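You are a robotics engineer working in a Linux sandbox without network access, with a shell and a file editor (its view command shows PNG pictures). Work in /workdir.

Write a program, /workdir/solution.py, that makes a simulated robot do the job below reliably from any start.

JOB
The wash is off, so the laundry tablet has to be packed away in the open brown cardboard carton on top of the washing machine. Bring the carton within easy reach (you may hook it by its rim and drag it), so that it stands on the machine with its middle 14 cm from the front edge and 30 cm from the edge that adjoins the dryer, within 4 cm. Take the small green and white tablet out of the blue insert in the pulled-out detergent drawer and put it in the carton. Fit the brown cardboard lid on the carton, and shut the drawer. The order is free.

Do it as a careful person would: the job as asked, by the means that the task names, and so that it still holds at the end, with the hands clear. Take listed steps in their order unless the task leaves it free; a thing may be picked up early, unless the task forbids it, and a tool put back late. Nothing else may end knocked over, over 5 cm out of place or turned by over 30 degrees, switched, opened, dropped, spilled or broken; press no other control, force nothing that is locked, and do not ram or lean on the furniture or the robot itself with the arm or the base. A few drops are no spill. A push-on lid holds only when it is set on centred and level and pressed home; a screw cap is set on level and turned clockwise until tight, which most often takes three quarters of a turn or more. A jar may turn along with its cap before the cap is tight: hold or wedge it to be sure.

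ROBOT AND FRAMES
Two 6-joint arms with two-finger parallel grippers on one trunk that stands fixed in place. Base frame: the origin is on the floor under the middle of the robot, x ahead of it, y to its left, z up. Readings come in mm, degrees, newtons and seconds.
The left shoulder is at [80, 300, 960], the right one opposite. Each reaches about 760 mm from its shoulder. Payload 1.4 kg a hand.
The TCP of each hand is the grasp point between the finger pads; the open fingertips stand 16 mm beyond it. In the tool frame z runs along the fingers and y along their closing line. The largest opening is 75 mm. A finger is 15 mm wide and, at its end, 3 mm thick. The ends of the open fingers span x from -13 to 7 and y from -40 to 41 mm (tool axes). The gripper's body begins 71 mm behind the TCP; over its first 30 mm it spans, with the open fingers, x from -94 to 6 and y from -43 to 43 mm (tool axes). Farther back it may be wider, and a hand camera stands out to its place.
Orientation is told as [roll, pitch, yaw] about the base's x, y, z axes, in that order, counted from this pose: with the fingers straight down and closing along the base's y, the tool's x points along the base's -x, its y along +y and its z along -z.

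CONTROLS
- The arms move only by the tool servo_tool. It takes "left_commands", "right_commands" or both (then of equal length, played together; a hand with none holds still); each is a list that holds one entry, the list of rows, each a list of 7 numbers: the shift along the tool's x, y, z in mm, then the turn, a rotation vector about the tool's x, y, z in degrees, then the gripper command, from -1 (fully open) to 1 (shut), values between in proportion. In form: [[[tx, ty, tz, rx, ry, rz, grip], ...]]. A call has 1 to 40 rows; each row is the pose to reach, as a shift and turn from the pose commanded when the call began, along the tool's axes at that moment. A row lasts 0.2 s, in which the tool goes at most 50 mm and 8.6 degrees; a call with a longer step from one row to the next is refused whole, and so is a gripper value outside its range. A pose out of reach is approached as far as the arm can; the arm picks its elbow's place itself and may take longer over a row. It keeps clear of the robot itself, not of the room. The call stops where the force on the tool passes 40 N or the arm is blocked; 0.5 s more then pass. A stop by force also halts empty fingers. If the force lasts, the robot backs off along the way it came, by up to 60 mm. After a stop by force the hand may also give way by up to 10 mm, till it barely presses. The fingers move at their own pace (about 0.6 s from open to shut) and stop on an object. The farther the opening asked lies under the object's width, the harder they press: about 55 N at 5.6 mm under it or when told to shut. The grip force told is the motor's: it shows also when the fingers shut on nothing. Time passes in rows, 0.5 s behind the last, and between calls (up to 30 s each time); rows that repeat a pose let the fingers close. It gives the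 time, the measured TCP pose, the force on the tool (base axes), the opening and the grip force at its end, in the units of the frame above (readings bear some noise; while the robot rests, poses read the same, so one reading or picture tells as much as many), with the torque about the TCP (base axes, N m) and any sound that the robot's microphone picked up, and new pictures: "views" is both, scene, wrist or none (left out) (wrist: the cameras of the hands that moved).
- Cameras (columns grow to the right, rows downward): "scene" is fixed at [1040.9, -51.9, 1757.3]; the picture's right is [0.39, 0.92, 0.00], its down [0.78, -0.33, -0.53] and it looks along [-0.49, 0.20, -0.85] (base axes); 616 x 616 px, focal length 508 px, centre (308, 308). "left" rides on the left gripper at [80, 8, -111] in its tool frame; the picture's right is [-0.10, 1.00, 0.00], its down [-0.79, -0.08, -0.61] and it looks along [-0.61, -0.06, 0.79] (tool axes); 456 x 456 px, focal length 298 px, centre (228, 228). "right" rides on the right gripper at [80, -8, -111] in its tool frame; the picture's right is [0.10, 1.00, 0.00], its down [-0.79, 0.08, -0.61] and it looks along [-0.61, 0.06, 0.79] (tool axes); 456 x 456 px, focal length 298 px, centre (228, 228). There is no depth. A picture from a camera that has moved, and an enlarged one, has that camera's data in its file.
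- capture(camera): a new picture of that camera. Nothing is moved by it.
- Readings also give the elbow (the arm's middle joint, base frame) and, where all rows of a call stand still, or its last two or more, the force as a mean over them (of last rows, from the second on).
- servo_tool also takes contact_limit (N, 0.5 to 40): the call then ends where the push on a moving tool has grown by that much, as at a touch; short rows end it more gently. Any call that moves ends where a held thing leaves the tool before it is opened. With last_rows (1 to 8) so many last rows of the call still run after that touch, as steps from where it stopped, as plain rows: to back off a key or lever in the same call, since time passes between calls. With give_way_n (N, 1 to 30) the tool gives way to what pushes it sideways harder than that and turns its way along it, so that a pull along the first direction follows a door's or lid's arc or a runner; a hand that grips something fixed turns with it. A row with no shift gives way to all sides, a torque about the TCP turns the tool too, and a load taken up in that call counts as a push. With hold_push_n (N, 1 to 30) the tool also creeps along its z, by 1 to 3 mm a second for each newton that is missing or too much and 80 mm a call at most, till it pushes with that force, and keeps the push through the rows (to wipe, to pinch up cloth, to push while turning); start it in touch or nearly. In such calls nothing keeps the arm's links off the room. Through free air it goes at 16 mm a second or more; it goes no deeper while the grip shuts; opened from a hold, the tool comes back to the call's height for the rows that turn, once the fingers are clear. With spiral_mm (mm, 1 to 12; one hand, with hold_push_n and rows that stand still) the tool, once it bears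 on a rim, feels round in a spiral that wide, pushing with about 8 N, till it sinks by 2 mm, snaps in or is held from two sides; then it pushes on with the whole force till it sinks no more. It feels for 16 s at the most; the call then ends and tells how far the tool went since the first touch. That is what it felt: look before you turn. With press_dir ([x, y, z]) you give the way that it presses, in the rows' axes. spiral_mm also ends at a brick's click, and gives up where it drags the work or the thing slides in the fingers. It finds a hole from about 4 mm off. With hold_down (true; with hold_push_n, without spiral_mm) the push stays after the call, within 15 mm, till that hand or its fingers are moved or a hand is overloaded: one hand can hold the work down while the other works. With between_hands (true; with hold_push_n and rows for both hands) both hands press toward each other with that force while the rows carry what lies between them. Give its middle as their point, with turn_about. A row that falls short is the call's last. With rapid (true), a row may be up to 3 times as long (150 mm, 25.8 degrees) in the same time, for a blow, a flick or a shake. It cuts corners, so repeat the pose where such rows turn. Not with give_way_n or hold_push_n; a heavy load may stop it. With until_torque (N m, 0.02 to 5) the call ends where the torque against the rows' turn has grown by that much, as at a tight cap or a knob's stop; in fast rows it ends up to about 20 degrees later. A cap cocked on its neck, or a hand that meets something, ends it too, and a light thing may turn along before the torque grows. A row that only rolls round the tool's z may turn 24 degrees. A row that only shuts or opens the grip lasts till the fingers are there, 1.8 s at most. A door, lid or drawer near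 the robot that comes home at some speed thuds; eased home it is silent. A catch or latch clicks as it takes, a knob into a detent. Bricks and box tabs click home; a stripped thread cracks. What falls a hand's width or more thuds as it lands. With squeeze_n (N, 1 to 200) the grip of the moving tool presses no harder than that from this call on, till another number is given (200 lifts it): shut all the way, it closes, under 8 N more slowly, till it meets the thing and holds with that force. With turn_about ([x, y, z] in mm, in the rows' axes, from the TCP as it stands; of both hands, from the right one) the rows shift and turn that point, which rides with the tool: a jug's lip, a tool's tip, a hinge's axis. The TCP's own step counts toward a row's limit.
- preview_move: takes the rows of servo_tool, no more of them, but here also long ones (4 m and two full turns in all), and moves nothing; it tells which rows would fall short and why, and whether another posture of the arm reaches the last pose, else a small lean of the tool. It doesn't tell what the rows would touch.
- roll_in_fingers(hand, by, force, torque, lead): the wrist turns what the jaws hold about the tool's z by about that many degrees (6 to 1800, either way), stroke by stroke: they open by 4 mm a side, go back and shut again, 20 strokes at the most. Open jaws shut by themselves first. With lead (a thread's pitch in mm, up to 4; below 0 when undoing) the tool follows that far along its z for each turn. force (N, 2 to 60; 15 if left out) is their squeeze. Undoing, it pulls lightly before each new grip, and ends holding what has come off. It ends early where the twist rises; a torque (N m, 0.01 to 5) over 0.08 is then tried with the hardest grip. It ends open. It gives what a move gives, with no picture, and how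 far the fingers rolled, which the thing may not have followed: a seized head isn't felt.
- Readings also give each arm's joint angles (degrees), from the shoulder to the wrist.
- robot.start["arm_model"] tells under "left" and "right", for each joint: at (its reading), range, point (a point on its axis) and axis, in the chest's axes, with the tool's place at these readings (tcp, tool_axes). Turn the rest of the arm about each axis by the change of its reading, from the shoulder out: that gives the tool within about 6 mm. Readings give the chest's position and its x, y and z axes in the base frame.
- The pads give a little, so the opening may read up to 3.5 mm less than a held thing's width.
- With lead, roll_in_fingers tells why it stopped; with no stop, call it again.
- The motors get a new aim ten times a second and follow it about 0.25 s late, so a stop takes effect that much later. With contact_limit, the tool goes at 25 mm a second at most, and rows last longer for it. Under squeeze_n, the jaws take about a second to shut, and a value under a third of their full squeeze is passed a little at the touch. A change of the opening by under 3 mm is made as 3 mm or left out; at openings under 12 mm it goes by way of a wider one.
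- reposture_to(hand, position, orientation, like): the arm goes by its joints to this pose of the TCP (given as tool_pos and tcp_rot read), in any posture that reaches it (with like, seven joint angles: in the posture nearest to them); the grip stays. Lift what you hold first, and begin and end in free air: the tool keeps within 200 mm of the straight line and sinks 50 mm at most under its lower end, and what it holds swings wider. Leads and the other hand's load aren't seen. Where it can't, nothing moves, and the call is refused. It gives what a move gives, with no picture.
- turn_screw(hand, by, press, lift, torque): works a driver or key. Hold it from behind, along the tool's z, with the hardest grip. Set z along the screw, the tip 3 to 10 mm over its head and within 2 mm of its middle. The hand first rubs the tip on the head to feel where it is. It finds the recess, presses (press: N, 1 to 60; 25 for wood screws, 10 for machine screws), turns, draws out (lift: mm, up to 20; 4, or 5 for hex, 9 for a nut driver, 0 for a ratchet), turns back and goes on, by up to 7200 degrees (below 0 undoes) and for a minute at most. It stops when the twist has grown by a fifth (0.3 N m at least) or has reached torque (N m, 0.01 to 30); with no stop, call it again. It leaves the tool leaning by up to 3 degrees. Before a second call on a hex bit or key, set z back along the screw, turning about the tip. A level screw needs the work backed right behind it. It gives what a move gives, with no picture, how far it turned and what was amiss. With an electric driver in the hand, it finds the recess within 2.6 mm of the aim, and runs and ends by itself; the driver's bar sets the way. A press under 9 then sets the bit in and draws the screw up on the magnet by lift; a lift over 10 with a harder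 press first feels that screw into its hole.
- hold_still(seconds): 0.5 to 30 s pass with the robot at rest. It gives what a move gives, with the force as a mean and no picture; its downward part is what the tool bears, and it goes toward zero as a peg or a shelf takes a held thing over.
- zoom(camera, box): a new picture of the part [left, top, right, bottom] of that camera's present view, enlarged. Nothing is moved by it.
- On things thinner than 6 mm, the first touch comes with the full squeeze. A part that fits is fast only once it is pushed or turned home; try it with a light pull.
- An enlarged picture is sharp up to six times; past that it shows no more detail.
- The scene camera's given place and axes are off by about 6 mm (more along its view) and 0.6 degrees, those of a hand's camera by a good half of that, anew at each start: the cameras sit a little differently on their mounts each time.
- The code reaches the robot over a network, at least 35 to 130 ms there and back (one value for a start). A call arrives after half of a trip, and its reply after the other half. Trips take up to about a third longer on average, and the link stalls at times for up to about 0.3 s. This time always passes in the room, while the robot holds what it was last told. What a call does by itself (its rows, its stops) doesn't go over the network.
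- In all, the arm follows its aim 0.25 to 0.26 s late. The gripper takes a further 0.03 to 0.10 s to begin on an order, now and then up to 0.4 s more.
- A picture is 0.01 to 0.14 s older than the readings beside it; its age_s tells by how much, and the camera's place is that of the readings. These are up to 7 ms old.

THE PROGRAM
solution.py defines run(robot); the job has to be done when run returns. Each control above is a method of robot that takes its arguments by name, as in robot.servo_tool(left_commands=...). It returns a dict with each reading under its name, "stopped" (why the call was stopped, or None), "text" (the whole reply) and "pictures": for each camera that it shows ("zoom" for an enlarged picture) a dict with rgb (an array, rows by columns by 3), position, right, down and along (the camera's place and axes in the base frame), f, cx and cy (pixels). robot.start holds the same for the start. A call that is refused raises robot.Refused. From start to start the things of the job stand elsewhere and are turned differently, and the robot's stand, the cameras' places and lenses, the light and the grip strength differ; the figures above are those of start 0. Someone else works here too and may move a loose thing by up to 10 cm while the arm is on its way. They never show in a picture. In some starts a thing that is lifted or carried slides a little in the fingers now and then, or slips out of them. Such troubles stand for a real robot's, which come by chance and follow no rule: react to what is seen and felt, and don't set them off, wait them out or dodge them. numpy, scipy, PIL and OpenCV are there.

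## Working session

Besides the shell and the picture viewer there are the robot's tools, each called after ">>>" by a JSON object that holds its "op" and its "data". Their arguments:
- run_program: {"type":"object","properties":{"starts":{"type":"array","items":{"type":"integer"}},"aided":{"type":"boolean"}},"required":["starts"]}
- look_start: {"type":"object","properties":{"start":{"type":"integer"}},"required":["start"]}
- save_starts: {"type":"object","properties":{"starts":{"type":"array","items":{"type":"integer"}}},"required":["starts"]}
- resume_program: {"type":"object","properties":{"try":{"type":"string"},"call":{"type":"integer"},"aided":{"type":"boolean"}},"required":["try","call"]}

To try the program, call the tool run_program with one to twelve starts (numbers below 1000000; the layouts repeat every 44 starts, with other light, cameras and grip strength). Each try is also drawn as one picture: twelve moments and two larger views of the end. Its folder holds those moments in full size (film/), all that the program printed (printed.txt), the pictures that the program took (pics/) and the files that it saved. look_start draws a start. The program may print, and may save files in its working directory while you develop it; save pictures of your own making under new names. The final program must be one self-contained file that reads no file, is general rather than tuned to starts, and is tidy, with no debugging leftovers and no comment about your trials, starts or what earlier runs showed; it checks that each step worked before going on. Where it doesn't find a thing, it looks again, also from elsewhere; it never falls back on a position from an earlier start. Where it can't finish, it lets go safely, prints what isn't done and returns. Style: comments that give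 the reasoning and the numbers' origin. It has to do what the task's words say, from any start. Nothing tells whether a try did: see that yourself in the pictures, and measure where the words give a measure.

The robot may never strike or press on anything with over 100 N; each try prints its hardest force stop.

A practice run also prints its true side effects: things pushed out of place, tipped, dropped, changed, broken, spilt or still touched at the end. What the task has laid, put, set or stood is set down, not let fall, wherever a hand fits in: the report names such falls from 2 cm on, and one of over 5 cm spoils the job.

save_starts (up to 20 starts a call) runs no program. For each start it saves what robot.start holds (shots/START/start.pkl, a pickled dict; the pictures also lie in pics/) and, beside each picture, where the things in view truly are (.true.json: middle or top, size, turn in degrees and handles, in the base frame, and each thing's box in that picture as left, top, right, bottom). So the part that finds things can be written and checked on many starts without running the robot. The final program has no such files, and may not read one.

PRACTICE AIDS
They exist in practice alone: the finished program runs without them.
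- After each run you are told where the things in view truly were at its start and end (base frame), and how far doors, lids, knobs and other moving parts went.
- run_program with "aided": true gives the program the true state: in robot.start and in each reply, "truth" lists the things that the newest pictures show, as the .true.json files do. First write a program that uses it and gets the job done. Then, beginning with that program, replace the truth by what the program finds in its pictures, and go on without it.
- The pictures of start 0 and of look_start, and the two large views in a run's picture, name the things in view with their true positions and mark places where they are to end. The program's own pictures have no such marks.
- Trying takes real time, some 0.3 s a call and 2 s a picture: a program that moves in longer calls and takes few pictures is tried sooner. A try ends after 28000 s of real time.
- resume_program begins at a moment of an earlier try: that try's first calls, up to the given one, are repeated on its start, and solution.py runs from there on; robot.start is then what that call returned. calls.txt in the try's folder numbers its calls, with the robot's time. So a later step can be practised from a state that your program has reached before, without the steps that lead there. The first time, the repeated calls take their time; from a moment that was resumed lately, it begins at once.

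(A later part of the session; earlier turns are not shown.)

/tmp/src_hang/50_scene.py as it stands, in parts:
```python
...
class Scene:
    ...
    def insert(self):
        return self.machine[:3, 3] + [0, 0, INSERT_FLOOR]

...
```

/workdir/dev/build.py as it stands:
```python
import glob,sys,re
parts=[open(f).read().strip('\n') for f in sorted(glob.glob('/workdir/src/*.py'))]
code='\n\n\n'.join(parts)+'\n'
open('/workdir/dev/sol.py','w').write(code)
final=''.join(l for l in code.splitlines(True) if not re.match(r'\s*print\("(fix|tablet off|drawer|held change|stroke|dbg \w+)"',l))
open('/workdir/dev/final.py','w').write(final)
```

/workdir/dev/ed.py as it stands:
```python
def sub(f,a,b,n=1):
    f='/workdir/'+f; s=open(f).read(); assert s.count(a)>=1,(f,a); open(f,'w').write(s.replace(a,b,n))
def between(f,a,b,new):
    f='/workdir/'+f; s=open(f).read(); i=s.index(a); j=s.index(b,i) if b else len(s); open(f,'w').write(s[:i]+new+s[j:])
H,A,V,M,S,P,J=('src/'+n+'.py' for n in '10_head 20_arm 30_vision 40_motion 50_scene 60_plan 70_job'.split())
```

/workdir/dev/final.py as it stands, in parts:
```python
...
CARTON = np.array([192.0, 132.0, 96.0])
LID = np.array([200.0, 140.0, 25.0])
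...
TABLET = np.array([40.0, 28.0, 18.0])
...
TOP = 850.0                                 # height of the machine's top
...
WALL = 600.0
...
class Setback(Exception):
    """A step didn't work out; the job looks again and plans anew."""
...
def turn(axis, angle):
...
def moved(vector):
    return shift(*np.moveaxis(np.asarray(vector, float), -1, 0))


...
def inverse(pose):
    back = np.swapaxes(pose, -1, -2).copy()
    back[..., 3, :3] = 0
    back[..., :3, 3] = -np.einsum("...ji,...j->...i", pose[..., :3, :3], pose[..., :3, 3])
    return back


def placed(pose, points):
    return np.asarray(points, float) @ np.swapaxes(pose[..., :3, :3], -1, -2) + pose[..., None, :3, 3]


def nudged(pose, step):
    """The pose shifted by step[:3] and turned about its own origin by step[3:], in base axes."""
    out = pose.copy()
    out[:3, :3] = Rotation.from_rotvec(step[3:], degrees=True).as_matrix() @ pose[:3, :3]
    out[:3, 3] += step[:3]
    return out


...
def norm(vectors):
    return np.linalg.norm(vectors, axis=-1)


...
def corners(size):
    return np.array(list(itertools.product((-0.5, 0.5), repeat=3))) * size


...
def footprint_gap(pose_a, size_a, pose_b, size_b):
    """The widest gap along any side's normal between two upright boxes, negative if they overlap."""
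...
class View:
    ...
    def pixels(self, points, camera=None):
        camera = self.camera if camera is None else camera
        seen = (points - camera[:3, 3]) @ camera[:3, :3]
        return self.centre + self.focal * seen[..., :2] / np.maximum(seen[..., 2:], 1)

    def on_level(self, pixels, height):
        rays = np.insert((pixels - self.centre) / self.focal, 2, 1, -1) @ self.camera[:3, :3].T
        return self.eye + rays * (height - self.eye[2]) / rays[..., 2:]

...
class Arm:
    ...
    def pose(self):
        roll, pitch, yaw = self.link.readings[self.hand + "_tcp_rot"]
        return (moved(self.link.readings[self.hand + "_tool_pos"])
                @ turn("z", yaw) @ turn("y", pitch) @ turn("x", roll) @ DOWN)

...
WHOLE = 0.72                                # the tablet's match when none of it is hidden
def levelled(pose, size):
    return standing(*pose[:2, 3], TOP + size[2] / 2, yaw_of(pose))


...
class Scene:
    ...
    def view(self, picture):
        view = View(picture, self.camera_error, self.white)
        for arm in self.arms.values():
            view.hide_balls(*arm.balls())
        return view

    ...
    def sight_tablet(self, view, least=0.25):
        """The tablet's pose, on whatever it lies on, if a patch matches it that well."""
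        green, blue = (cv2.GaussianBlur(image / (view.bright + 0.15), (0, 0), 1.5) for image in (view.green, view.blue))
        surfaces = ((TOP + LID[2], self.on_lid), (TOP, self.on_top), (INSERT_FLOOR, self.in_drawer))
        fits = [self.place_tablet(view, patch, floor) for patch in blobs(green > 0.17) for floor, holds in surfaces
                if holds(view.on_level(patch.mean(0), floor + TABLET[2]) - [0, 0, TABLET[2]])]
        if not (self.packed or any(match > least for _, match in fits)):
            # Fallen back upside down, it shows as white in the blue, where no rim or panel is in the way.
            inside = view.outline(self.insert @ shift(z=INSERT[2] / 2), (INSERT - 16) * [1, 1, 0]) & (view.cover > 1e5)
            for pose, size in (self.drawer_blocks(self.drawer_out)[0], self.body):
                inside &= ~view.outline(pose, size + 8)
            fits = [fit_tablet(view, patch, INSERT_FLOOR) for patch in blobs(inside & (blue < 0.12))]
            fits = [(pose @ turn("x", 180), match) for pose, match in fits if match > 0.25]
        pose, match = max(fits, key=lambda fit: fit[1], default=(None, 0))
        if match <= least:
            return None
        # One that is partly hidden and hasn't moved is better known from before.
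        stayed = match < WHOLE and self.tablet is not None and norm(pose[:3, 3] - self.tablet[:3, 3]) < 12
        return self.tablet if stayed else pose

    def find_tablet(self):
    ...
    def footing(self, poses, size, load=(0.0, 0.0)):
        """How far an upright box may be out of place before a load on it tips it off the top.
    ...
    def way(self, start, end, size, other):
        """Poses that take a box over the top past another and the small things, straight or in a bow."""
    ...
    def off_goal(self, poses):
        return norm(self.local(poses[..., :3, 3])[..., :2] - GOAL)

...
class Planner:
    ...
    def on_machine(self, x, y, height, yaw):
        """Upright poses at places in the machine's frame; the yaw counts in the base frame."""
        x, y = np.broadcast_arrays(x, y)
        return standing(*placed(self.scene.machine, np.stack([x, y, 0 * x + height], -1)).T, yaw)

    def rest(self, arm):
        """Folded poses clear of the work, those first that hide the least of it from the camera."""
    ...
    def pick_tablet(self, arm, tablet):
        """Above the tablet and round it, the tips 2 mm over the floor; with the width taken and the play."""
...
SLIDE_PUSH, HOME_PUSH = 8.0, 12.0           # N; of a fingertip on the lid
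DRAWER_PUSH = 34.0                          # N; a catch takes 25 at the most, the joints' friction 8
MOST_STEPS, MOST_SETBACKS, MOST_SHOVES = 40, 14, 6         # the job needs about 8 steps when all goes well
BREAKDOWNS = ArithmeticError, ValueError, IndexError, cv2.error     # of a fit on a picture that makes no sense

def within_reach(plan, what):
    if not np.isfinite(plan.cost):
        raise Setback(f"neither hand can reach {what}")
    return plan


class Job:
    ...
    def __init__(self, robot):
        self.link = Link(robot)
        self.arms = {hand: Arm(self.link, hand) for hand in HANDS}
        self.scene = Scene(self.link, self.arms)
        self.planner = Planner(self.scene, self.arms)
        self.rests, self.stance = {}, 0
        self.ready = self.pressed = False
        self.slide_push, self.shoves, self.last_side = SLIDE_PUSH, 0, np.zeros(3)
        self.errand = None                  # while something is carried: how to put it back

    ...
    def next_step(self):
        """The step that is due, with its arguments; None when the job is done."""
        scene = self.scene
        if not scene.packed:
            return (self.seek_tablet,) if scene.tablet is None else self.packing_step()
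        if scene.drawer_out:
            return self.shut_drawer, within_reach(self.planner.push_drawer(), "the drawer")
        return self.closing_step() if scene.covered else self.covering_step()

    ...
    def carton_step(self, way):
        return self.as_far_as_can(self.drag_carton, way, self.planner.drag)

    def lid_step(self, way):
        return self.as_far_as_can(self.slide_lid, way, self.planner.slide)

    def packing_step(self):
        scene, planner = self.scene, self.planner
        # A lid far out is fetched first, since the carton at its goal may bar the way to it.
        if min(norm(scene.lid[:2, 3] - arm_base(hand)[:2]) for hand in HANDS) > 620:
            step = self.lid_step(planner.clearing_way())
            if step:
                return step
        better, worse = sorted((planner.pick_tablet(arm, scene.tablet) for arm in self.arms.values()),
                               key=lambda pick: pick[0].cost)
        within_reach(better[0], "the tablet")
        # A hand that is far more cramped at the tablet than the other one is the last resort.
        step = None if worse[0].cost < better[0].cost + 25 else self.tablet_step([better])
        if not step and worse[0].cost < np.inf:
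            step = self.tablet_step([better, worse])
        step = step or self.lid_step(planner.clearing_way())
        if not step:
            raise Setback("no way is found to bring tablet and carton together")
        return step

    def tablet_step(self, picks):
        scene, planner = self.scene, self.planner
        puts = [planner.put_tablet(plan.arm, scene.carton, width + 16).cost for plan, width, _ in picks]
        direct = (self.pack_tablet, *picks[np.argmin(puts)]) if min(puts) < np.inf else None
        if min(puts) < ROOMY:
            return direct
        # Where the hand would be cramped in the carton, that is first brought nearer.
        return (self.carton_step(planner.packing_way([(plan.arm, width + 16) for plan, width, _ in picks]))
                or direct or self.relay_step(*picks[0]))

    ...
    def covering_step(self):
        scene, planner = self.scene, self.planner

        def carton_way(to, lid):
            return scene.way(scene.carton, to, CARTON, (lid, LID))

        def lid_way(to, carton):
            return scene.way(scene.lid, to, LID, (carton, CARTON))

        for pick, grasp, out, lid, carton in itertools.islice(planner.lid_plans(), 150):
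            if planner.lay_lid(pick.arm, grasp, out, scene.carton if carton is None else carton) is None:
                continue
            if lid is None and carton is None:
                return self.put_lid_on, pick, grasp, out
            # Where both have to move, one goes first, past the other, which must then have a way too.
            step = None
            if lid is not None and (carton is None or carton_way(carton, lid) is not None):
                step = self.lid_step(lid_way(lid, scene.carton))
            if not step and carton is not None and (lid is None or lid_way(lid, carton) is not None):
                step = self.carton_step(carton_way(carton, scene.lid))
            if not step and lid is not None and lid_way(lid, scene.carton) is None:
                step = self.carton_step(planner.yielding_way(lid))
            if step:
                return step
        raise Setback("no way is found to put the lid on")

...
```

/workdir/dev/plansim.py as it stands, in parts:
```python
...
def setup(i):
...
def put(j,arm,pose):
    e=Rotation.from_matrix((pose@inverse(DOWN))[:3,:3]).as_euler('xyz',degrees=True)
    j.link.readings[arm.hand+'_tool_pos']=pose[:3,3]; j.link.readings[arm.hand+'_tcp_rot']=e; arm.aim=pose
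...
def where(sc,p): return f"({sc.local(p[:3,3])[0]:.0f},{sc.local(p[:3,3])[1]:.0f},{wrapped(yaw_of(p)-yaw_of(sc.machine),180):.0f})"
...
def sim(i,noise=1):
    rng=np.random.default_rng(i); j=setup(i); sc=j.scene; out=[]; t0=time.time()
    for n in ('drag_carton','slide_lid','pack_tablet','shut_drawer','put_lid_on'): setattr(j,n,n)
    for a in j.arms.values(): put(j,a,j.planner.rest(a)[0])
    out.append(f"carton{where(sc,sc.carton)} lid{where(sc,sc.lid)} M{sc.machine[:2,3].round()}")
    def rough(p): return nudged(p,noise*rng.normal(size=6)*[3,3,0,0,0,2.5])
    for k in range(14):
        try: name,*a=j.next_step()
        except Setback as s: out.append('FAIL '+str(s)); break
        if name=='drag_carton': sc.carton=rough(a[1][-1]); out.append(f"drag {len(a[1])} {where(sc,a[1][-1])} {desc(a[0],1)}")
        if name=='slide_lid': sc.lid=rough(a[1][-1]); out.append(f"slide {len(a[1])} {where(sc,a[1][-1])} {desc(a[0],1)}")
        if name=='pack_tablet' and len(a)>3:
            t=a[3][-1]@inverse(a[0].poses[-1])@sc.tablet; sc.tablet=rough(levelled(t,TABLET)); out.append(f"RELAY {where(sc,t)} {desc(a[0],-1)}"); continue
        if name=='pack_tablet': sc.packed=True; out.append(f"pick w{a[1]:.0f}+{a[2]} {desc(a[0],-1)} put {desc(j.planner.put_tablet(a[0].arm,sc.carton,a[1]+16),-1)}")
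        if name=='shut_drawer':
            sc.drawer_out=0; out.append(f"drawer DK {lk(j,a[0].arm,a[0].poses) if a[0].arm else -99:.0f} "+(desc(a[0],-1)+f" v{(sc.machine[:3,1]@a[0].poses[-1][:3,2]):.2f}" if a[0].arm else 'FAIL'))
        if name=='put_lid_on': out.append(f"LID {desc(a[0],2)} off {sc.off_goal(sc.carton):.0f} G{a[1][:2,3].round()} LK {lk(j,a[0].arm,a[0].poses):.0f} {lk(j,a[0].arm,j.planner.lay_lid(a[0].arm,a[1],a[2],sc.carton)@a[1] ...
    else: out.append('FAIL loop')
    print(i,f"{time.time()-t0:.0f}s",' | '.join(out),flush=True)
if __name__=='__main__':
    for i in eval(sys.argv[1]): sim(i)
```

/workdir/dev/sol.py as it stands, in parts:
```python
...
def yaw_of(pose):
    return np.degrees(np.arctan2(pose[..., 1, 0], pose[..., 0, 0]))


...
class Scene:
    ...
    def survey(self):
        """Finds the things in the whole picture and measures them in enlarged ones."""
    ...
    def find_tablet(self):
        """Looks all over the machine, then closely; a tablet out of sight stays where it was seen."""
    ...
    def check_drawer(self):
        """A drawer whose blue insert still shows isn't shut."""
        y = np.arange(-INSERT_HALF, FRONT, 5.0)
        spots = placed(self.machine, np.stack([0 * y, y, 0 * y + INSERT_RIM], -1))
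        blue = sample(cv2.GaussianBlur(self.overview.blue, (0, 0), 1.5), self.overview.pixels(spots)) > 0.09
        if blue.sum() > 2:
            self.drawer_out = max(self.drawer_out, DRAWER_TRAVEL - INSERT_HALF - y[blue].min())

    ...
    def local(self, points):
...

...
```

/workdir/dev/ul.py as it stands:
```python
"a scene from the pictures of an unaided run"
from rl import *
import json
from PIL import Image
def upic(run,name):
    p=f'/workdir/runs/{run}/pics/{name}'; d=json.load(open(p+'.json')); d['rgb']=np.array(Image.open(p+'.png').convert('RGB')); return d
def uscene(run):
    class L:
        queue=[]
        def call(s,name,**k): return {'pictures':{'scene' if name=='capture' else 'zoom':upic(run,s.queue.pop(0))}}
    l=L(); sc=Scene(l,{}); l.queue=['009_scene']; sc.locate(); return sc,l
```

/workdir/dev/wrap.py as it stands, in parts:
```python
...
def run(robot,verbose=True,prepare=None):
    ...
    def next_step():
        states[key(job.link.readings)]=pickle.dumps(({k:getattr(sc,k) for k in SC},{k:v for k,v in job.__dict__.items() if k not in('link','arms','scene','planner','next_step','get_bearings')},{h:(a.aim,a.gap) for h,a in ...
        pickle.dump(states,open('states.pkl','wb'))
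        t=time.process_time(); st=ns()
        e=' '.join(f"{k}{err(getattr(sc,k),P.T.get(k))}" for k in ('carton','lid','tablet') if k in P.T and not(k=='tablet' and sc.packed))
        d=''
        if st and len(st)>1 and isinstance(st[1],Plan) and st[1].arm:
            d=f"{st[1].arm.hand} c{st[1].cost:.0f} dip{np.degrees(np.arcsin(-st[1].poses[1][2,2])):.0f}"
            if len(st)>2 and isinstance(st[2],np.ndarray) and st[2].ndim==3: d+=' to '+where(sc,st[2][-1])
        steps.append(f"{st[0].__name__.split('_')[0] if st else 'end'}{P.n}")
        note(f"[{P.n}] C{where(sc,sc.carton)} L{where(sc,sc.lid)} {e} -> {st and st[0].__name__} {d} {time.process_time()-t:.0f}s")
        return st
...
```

```bash
cd /workdir/dev; grep -n "^def fit_tablet" -A34 ../src/30_vision.py; grep -n "^WHOLE =" ../src/*.py; grep -n "def close_view" -A16 ../src/50_scene.py;  grep -n "cover" ../src/30_vision.py ../src/50_scene.py | grep -v covered; grep -n "def outline" -A8 ../src/30_vision.py; cat > e1.py <<'E'
from ul import *
import sol
np.set_printoptions(precision=1,suppress=True,linewidth=150)
sc,l=uscene('071_start542')
ft=sol.fit_tablet
def f(v,p,fl):
    r=ft(v,p,fl); print('  fit',len(p),fl,sc.local(r[0][:3,3]),round(float(r[1]),2)); return r
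sol.fit_tablet=f
for k in (10,34,59):
    l.queue=[f'{k:03d}_scene']+[f'{k+i:03d}_zoom' for i in (1,2,3)]
    sc.survey(); sc.check_drawer(); sc.find_tablet(); print(k,sc.local(sc.tablet[:3,3]),sc.local(sc.insert[:3,3]))
E
OMP_NUM_THREADS=1 python3 e1.py 2>&1 | tail -20
```

```text
263:def fit_tablet(view, patch, floor):
264-    """The tablet's pose on a floor, from the patch that its green half makes in the picture.
265-
266-    One that has fallen may lie on any of its long faces.  Also gives the match between the patch
267-    and the green that this pose would show, which is about 0.8 for a tablet in full sight.
268-    """
269-    spot = view.on_level(patch.mean(0), floor + TABLET[2])
270-    if not 50 < view.depth(spot) < 2000:    # that floor lies behind the camera, or near its horizon
271-        return moved(spot), 0.0
272-    cells = np.stack(combinations(*(np.arange(1 - side / 2, side / 2, 2) for side in TABLET)), -1)      # 2 mm cubes
273-    faces = np.sign(cells) * (np.abs(cells) > TABLET / 2 - 2)
274-    cells, faces = (part[(cells[:, 2] > 0) & faces.any(1)] for part in (cells, faces))
275-    roll, yaw = combinations((0, 90, 180, 270), np.arange(0, 180, 2))
276-    axes, heights = turn("z", yaw) @ turn("x", roll), floor + np.where(roll % 180, TABLET[1], TABLET[2]) / 2
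277-    sight, cell = (view.eye - spot) @ axes[:, :3, :3] / view.depth(spot), 2 * view.focal / view.depth(spot)
278-    areas = np.maximum(faces * sight[:, None], 0).sum(-1) * cell ** 2
279-    middles = np.einsum("pn,pni->pi", areas, placed(axes, cells)) / areas.sum(-1)[:, None]
280-    poses = moved(view.on_level(patch.mean(0), (heights + middles[:, 2])[:, None]) - middles) @ axes
281-    mask = np.zeros(view.cover.shape, np.float32)
282-    mask[tuple(patch.astype(int).T[::-1])] = 1
283-    mask = cv2.GaussianBlur(mask, (0, 0), 1.5 * cell)       # else all that fits inside would do alike
284-    common = (areas * np.nan_to_num(sample(mask, view.pixels(placed(poses, cells))))).sum(-1)
285-    match = common / (areas.sum(-1) + len(patch) - common)
286-    best = np.argmax(match + 0.1 * (roll == 0))
287-    return poses[best], match[best]
288-
289-
290-def machine_edges(eye):
291-    """Edge pieces of the machine and the open drawer, and their looks, for an eye in its frame.
292-
293-    Seen from above, each edge has its bright or blue side to the right.
294-    """
295-    h = INSERT_HALF
296-    lines = [((LEFT, BACK, 849), (RIGHT, BACK, 849), BRIGHT_EDGE),
297-             ((RIGHT, 118, 848), (LEFT, 118, 848), BRIGHT_EDGE),        # the groove behind the fascia
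../src/50_scene.py:13:WHOLE = 0.72                                # the tablet's match when none of it is hidden
49:    def close_view(self, point, radius):
50-        """An enlarged picture of what lies within a radius of a point."""
51-        whole = self.overview
52-        size = whole.cover.shape[0]
53-        side = int(np.clip(2 * radius * whole.focal / whole.depth(point), size / 6, size))
54-        left, top = (int(np.clip(c - side / 2, 0, size - side)) for c in whole.pixels(point))
55-        reply = self.link.call("zoom", camera="scene", box=[left, top, left + side, top + side])
56-        return self.view(reply["pictures"]["zoom"])
57-
58-    def hand_view(self, arm):
59-        """The first picture, taken with the fingers open and empty, tells how the camera sits."""
60-        view = View(self.link.call("capture", camera=arm.hand)["pictures"][arm.hand])
61-        if arm.hand not in self.mounts:
62-            self.mounts[arm.hand] = find_mount(view, arm.pose, arm.opening)
63-        view.camera = arm.pose @ self.mounts[arm.hand]
64-        balls = hand_balls(arm.opening)
65-        view.hide_balls(placed(arm.pose, balls[:, :3]), balls[:, 3] - 3)
../src/30_vision.py:32:        self.cover = np.full(red.shape, 1e6, np.float32)    # depth of whatever hides the things
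../src/30_vision.py:44:        return np.clip(vote, -1, 1) * (self.cover > 1e5)
../src/30_vision.py:66:                disc = np.zeros(self.cover.shape, np.uint8)
../src/30_vision.py:68:                self.cover[(disc > 0) & (self.cover > depths[i])] = depths[i]
../src/30_vision.py:71:        """A mask of the pixels that a convex body with these corners covers."""
../src/30_vision.py:73:        return cv2.fillConvexPoly(np.zeros(self.cover.shape, np.uint8), hull, 1) > 0
../src/30_vision.py:79:        return sample(self.cover, self.pixels(points), cv2.INTER_NEAREST) > self.depth(points)
../src/30_vision.py:200:        mask = np.zeros(view.cover.shape, np.float32)
../src/30_vision.py:281:    mask = np.zeros(view.cover.shape, np.float32)
../src/50_scene.py:52:        size = whole.cover.shape[0]
../src/50_scene.py:74:        covers = (norm(centres)[..., None] ** 2 - along ** 2 < (radii[:, None] + 6) ** 2)
../src/50_scene.py:75:        return (covers & (along < lengths[..., None, :])).any(-2).mean(-1)
../src/50_scene.py:266:        view.cover[:] = np.inf
../src/50_scene.py:335:            inside = view.outline(self.insert @ shift(z=INSERT[2] / 2), (INSERT - 16) * [1, 1, 0]) & (view.cover > 1e5)
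75:    def outline(self, pose, size):
76-        return self.silhouette(placed(pose, corners(size)))
77-
78-    def shows(self, points):
79-        return sample(self.cover, self.pixels(points), cv2.INTER_NEAREST) > self.depth(points)
80-
81-
82-def sample(image, pixels, how=cv2.INTER_LINEAR):
83-    """The image at (..., 2) pixels; NaN outside."""
  fit 259 745.0 [ -1.   -0.9 754. ] 0.7
  fit 9203 745.0 [ -0.7  -1.6 754. ] 0.76
10 [ -0.7  -1.6 754. ] [ -1.    9.1 768. ]
  fit 261 745.0 [ -0.9  -0.9 754. ] 0.7
  fit 9235 745.0 [ -0.7  -1.5 754. ] 0.77
34 [ -0.7  -1.5 754. ] [ -1.    9.1 768. ]
  fit 109 875.0 [-56.   50.7 889. ] 0.34
  fit 109 745.0 [ -1.  -16.6 759. ] 0.44
  fit 4123 875.0 [-55.2  50.7 889. ] 0.39
  fit 4123 745.0 [ -0.1 -16.6 759. ] 0.5
59 [ -0.1 -16.6 759. ] [ -1.    9.1 768. ]
```

```bash
cd /workdir/dev; grep -n "^TABLET" final.py; sed -n 46,62p ../src/30_vision.py; cat > e1.py <<'E'
from ed import *
sub(S,'''        # One that is partly hidden and hasn't moved is better known from before.
        stayed = match < WHOLE and self.tablet is not None and norm(pose[:3, 3] - self.tablet[:3, 3]) < 12
        return self.tablet if stayed else pose
''','''        if match < WHOLE and self.tablet is not None:
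            # One that is partly hidden, and shows where it lay, is better known from before.
            before = self.tablet[:3, 3]
            if norm(view.on_level(view.pixels(pose[:3, 3]), before[2]) - before) < norm(TABLET) / 2:
                return self.tablet
        return pose
''')
E
python3 e1.py; python3 build.py
cat > e2.py <<'E'
"where do lid or carton bar the tablet pick?"
from plansim import *
seen=set()
for i in range(44):
    j=setup(i); sc=j.scene; pl=j.planner
    key=tuple(sc.machine[:2,3].round())
    if key in seen: continue
    seen.add(key)
    for a in j.arms.values(): put(j,a,pl.rest(a)[0])
    rng=np.random.default_rng(i); out=[]
    def best(): return min(float(pl.pick_tablet(a,sc.tablet)[0].cost) for a in j.arms.values())
    b=best(); L,C=sc.lid,sc.carton
    for name,size in (('lid',LID),('carton',CARTON)):
        n=0
        while n<25:
            p=pl.on_machine(np.array([rng.uniform(-70,90)]),np.array([rng.uniform(125,190)]),TOP+size[2]/2,rng.uniform(0,180))[0]
            if sc.footing(p,size)<10: continue
            n+=1; setattr(sc,name,p)
            if best()==np.inf: out.append(name+where(sc,p))
        sc.lid,sc.carton=L,C
    print(i,key,round(b),*out[:8],flush=True)
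E
OMP_NUM_THREADS=1 python3 e2.py | sed 's/np.float64//g'
```

```text
33:TABLET = np.array([40.0, 28.0, 18.0])
    @property
    def eye(self):
        return self.camera[:3, 3]

    def depth(self, points):
        return (points - self.eye) @ self.camera[:3, 2]

    def pixels(self, points, camera=None):
        camera = self.camera if camera is None else camera
        seen = (points - camera[:3, 3]) @ camera[:3, :3]
        return self.centre + self.focal * seen[..., :2] / np.maximum(seen[..., 2:], 1)

    def on_level(self, pixels, height):
        rays = np.insert((pixels - self.centre) / self.focal, 2, 1, -1) @ self.camera[:3, :3].T
        return self.eye + rays * (height - self.eye[2]) / rays[..., 2:]

    def hide_balls(self, centres, radii):
0 ((404.0), (-58.0)) 5 lid(-16,135,81)
1 ((454.0), (-8.0)) 5 lid(3,134,73) lid(13,133,-68)
2 ((554.0), (-108.0)) 10 lid(14,125,27)
4 ((504.0), (-58.0)) 6 lid(11,130,-54)
5 ((593.0), (38.0)) 9 lid(38,129,55) lid(43,125,46) lid(33,132,80)
9 ((504.0), (42.0)) 9 lid(45,126,68)
13 ((504.0), (-108.0)) 5 carton(9,133,76)
16 ((454.0), (-108.0)) 5 carton(-5,132,-72) carton(10,126,44)
18 ((404.0), (142.0)) 8 lid(-17,126,-58)
20 ((404.0), (42.0)) 5 lid(-17,131,84)
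21 ((468.0), (315.0)) 9 lid(-2,132,-53) lid(56,137,85) lid(31,126,71) lid(25,146,-59) lid(-3,142,-88) lid(42,146,-76) carton(52,132,90) carton(24,129,-87)
39 ((454.0), (-58.0)) 5 lid(12,136,69) lid(60,127,-80) lid(19,130,-47) carton(31,126,-89)
```

```bash
cd /workdir/dev; cat > e1.py <<'E'
from ed import *
sub(J,'''        within_reach(better[0], "the tablet")
''','''        if better[0].cost == np.inf:
            return self.freeing_step()
''')
sub(J,'''    def tablet_step(self, picks):
''','''    def freeing_step(self):
        """No hand gets at the tablet: something stands too near it, or a part of it was mistaken for the whole."""
        scene = self.scene
        self.freeings += 1
        if self.freeings > MOST_FREEINGS:
            raise Setback("neither hand can reach the tablet")
        lid, carton = (scene.lid, LID), (scene.carton, CARTON)
        for (pose, size), other, step_for in ((lid, carton, self.lid_step), (carton, lid, self.carton_step)):
            if footprint_gap(pose, size, scene.tablet, TABLET) < 50:        # half the hand's width
                away = (pose - scene.tablet)[:3, 3] * [1, 1, 0]
                for move in placed(turn("z", np.array([0, 40, -40, 75, -75])), [50 * away / norm(away)])[:, 0]:
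                    step = step_for(scene.way(pose, moved(move) @ pose, size, other))
                    if step:
                        return step
        scene.tablet = None
        return (self.seek_tablet,)

    def tablet_step(self, picks):
''')
sub(J,'''MOST_STEPS, MOST_SETBACKS, MOST_SHOVES = 40, 14, 6         # the job needs about 8 steps when all goes well
''','''MOST_STEPS, MOST_SETBACKS = 40, 14          # the job needs about 8 steps when all goes well
MOST_FREEINGS, MOST_SHOVES = 5, 6           # steps to get at the tablet, and to move the shut carton
''')
sub(J,'''        self.slide_push, self.shoves, self.last_side = SLIDE_PUSH, 0, np.zeros(3)
''','''        self.freeings = self.shoves = 0
        self.slide_push, self.last_side = SLIDE_PUSH, np.zeros(3)
''')
E
python3 e1.py; python3 build.py; grep -n "^def footprint_gap" -A12 final.py
cat > fuzz.py <<'E'
"plans with one random move of lid or carton before a random step"
from plansim import *
def fuzz(seed,verbose=False):
    i=seed%44; rng=np.random.default_rng(seed); j=setup(i); sc=j.scene; out=[]; t0=time.time()
    for n in ('drag_carton','slide_lid','pack_tablet','shut_drawer','put_lid_on','seek_tablet'): setattr(j,n,n)
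    for a in j.arms.values(): put(j,a,j.planner.rest(a)[0])
    def rough(p): return nudged(p,rng.normal(size=6)*[4,4,0,0,0,4])
    when=rng.integers(0,6); moved_=False; ok=False; T=sc.tablet
    for k in range(20):
        if k>=when and not moved_:
            moved_=True; name,size,oth=(('lid',LID,(sc.carton,CARTON)),('carton',CARTON,(sc.lid,LID)))[rng.integers(2)]
            for _ in range(200):
                a=rng.uniform(0,6.283); d=rng.uniform(40,100); p=nudged(getattr(sc,name),np.array([d*np.cos(a),d*np.sin(a),0,0,0,rng.uniform(-20,20)]))
                if sc.footing(p,size)>20 and footprint_gap(p,size,*oth)>2 and (sc.soap is None or footprint_gap(p,size,*sc.soap)>2) and sc.local(placed(p,corners(size)))[:,1].max()<WALL-3: break
            setattr(sc,name,p); out.append(f"MOVE {name} C{where(sc,sc.carton)} L{where(sc,sc.lid)}")
        try: name,*a=j.next_step()
        except Setback as s: out.append('FAIL '+str(s)+f" C{where(sc,sc.carton)} L{where(sc,sc.lid)}"); break
        if name=='drag_carton': sc.carton=rough(a[1][-1]); out.append(f"drag{len(a[1])} {where(sc,a[1][-1])}")
        if name=='slide_lid': sc.lid=rough(a[1][-1]); out.append(f"slide{len(a[1])} {where(sc,a[1][-1])}")
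        if name=='seek_tablet': sc.tablet=T; out.append('seek')
        if name=='pack_tablet' and len(a)>3:
            t=a[3][-1]@inverse(a[0].poses[-1])@sc.tablet; T=sc.tablet=rough(levelled(t,TABLET)); out.append(f"RELAY"); continue
        if name=='pack_tablet': sc.packed=True; out.append("pack")
        if name=='shut_drawer': sc.drawer_out=0; out.append("drawer")
        if name=='put_lid_on':
            if not moved_: when=0; continue
            out.append(f"LID c{a[0].cost:.0f} off {sc.off_goal(sc.carton):.0f}"); ok=True; break
    else: out.append('FAIL loop')
    print(seed,i,len(out),' | '.join(out),flush=True)
    return j
if __name__=='__main__':
    for i in eval(sys.argv[1]): fuzz(i)
E
export OMP_NUM_THREADS=1; (timeout 570 python3 fuzz.py 'range(0,176,2)' > /tmp/f0.txt 2>&1 & timeout 570 python3 fuzz.py 'range(1,176,2)' > /tmp/f1.txt 2>&1; wait); cat /tmp/f[01].txt | grep -c "^[0-9]"; cat /tmp/f[01].txt | grep "FAIL\|Error" | cut -c1-330
```

```text
303:def footprint_gap(pose_a, size_a, pose_b, size_b):
304-    """The widest gap along any side's normal between two upright boxes, negative if they overlap."""
305-    gaps = []
306-    for one, size, other, other_size in ((pose_a, size_a, pose_b, size_b), (pose_b, size_b, pose_a, size_a)):
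307-        seen = inverse(one) @ other
308-        reach = np.abs(seen[..., :2, :3]) @ (other_size / 2)
309-        gaps.append((np.abs(seen[..., :2, 3]) - reach - size[:2] / 2).max(-1))
310-    return np.maximum(*gaps)
311-
312-
313-# ---------------------------------------------------------------- pictures
314-
315-# What an edge looks like, as weights on the step from outside to inside in tan, in blue and in
176
```

```bash
cd /workdir/dev; cat /tmp/f[01].txt | awk '{print $3}' | sort -n | uniq -c | tr '\n' ' '; echo; cat /tmp/f[01].txt | awk '$NF>32 {print $1,$2,$(NF-2),$NF}' | tr '\n' ';'; echo; cat > e1.py <<'E'
from ul import *
np.set_printoptions(precision=1,suppress=True,linewidth=150)
sc,l=uscene('071_start542')
for k in (10,34,59):
    l.queue=[f'{k:03d}_scene']+[f'{k+i:03d}_zoom' for i in (1,2,3)]
    sc.survey(); sc.check_drawer(); sc.find_tablet(); print(k,sc.local(sc.tablet[:3,3]),sc.local(sc.insert[:3,3]))
E
export OMP_NUM_THREADS=1; python3 e1.py | tail -3
cat > e2.py <<'E'
from plansim import *
for i,name,x,y,yaw in ((0,'lid',-16,135,81),(5,'lid',38,129,55),(5,'lid',33,132,80),(13,'carton',9,133,76),(21,'lid',25,146,-59),(21,'lid',-3,142,-88),(21,'carton',52,132,90),(39,'lid',60,127,-80)):
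    j=setup(i); sc=j.scene; pl=j.planner
    for n in ('drag_carton','slide_lid','pack_tablet','shut_drawer','put_lid_on','seek_tablet'): setattr(j,n,n)
    for a in j.arms.values(): put(j,a,pl.rest(a)[0])
    size=LID if name=='lid' else CARTON; T=sc.tablet
    setattr(sc,name,pl.on_machine(np.array([x*1.]),np.array([y*1.]),TOP+size[2]/2,yaw+yaw_of(sc.machine))[0]); out=[f'gap {footprint_gap(sc.lid,LID,sc.carton,CARTON):.0f}']
    for k in range(7):
        try: n,*a=j.next_step()
        except Setback as s: out.append(str(s)); break
        out.append(n)
        if n=='drag_carton': sc.carton=a[1][-1]; out.append(where(sc,sc.carton))
        elif n=='slide_lid': sc.lid=a[1][-1]; out.append(where(sc,sc.lid))
        elif n=='seek_tablet': sc.tablet=T
        else: break
    print(i,name,*out)
E
python3 e2.py
```

```text
      1 5      35 6      89 7      44 8       7 9 
27 27 c147 119;71 27 c134 37;115 27 c170 76;117 29 c141 48;159 27 c189 93;
10 [ -0.7  -1.6 754. ] [ -1.    9.1 768. ]
34 [ -0.7  -1.5 754. ] [ -1.    9.1 768. ]
59 [ -0.7  -1.5 754. ] [ -1.    9.1 768. ]
0 lid gap 222 slide_lid (-22,185,81) drag_carton (165,241,-74) pack_tablet
5 lid gap 220 slide_lid (-40,230,55) drag_carton (190,229,-6) pack_tablet
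5 lid gap 213 slide_lid (-60,230,80) drag_carton (190,229,-6) pack_tablet
13 carton gap -66 drag_carton (44,169,76) pack_tablet
21 lid gap 269 drag_carton (165,239,-62) pack_tablet
21 lid gap 226 slide_lid (-4,192,-88) drag_carton (165,239,88) pack_tablet
21 carton gap -7 drag_carton (102,126,-90) pack_tablet
39 lid gap 41 slide_lid (47,175,-80) pack_tablet
```

```bash
cd /workdir/dev; python3 build.py && awk 'length>120' final.py; python3 unused.py; grep -n "print(" final.py; cp final.py ../solution.py; cp final.py final_072.py
```

```text
2420:                print("Setback:", setback)
2434:        print("Not done: " + "; ".join(missing) if missing else "Done.")
```

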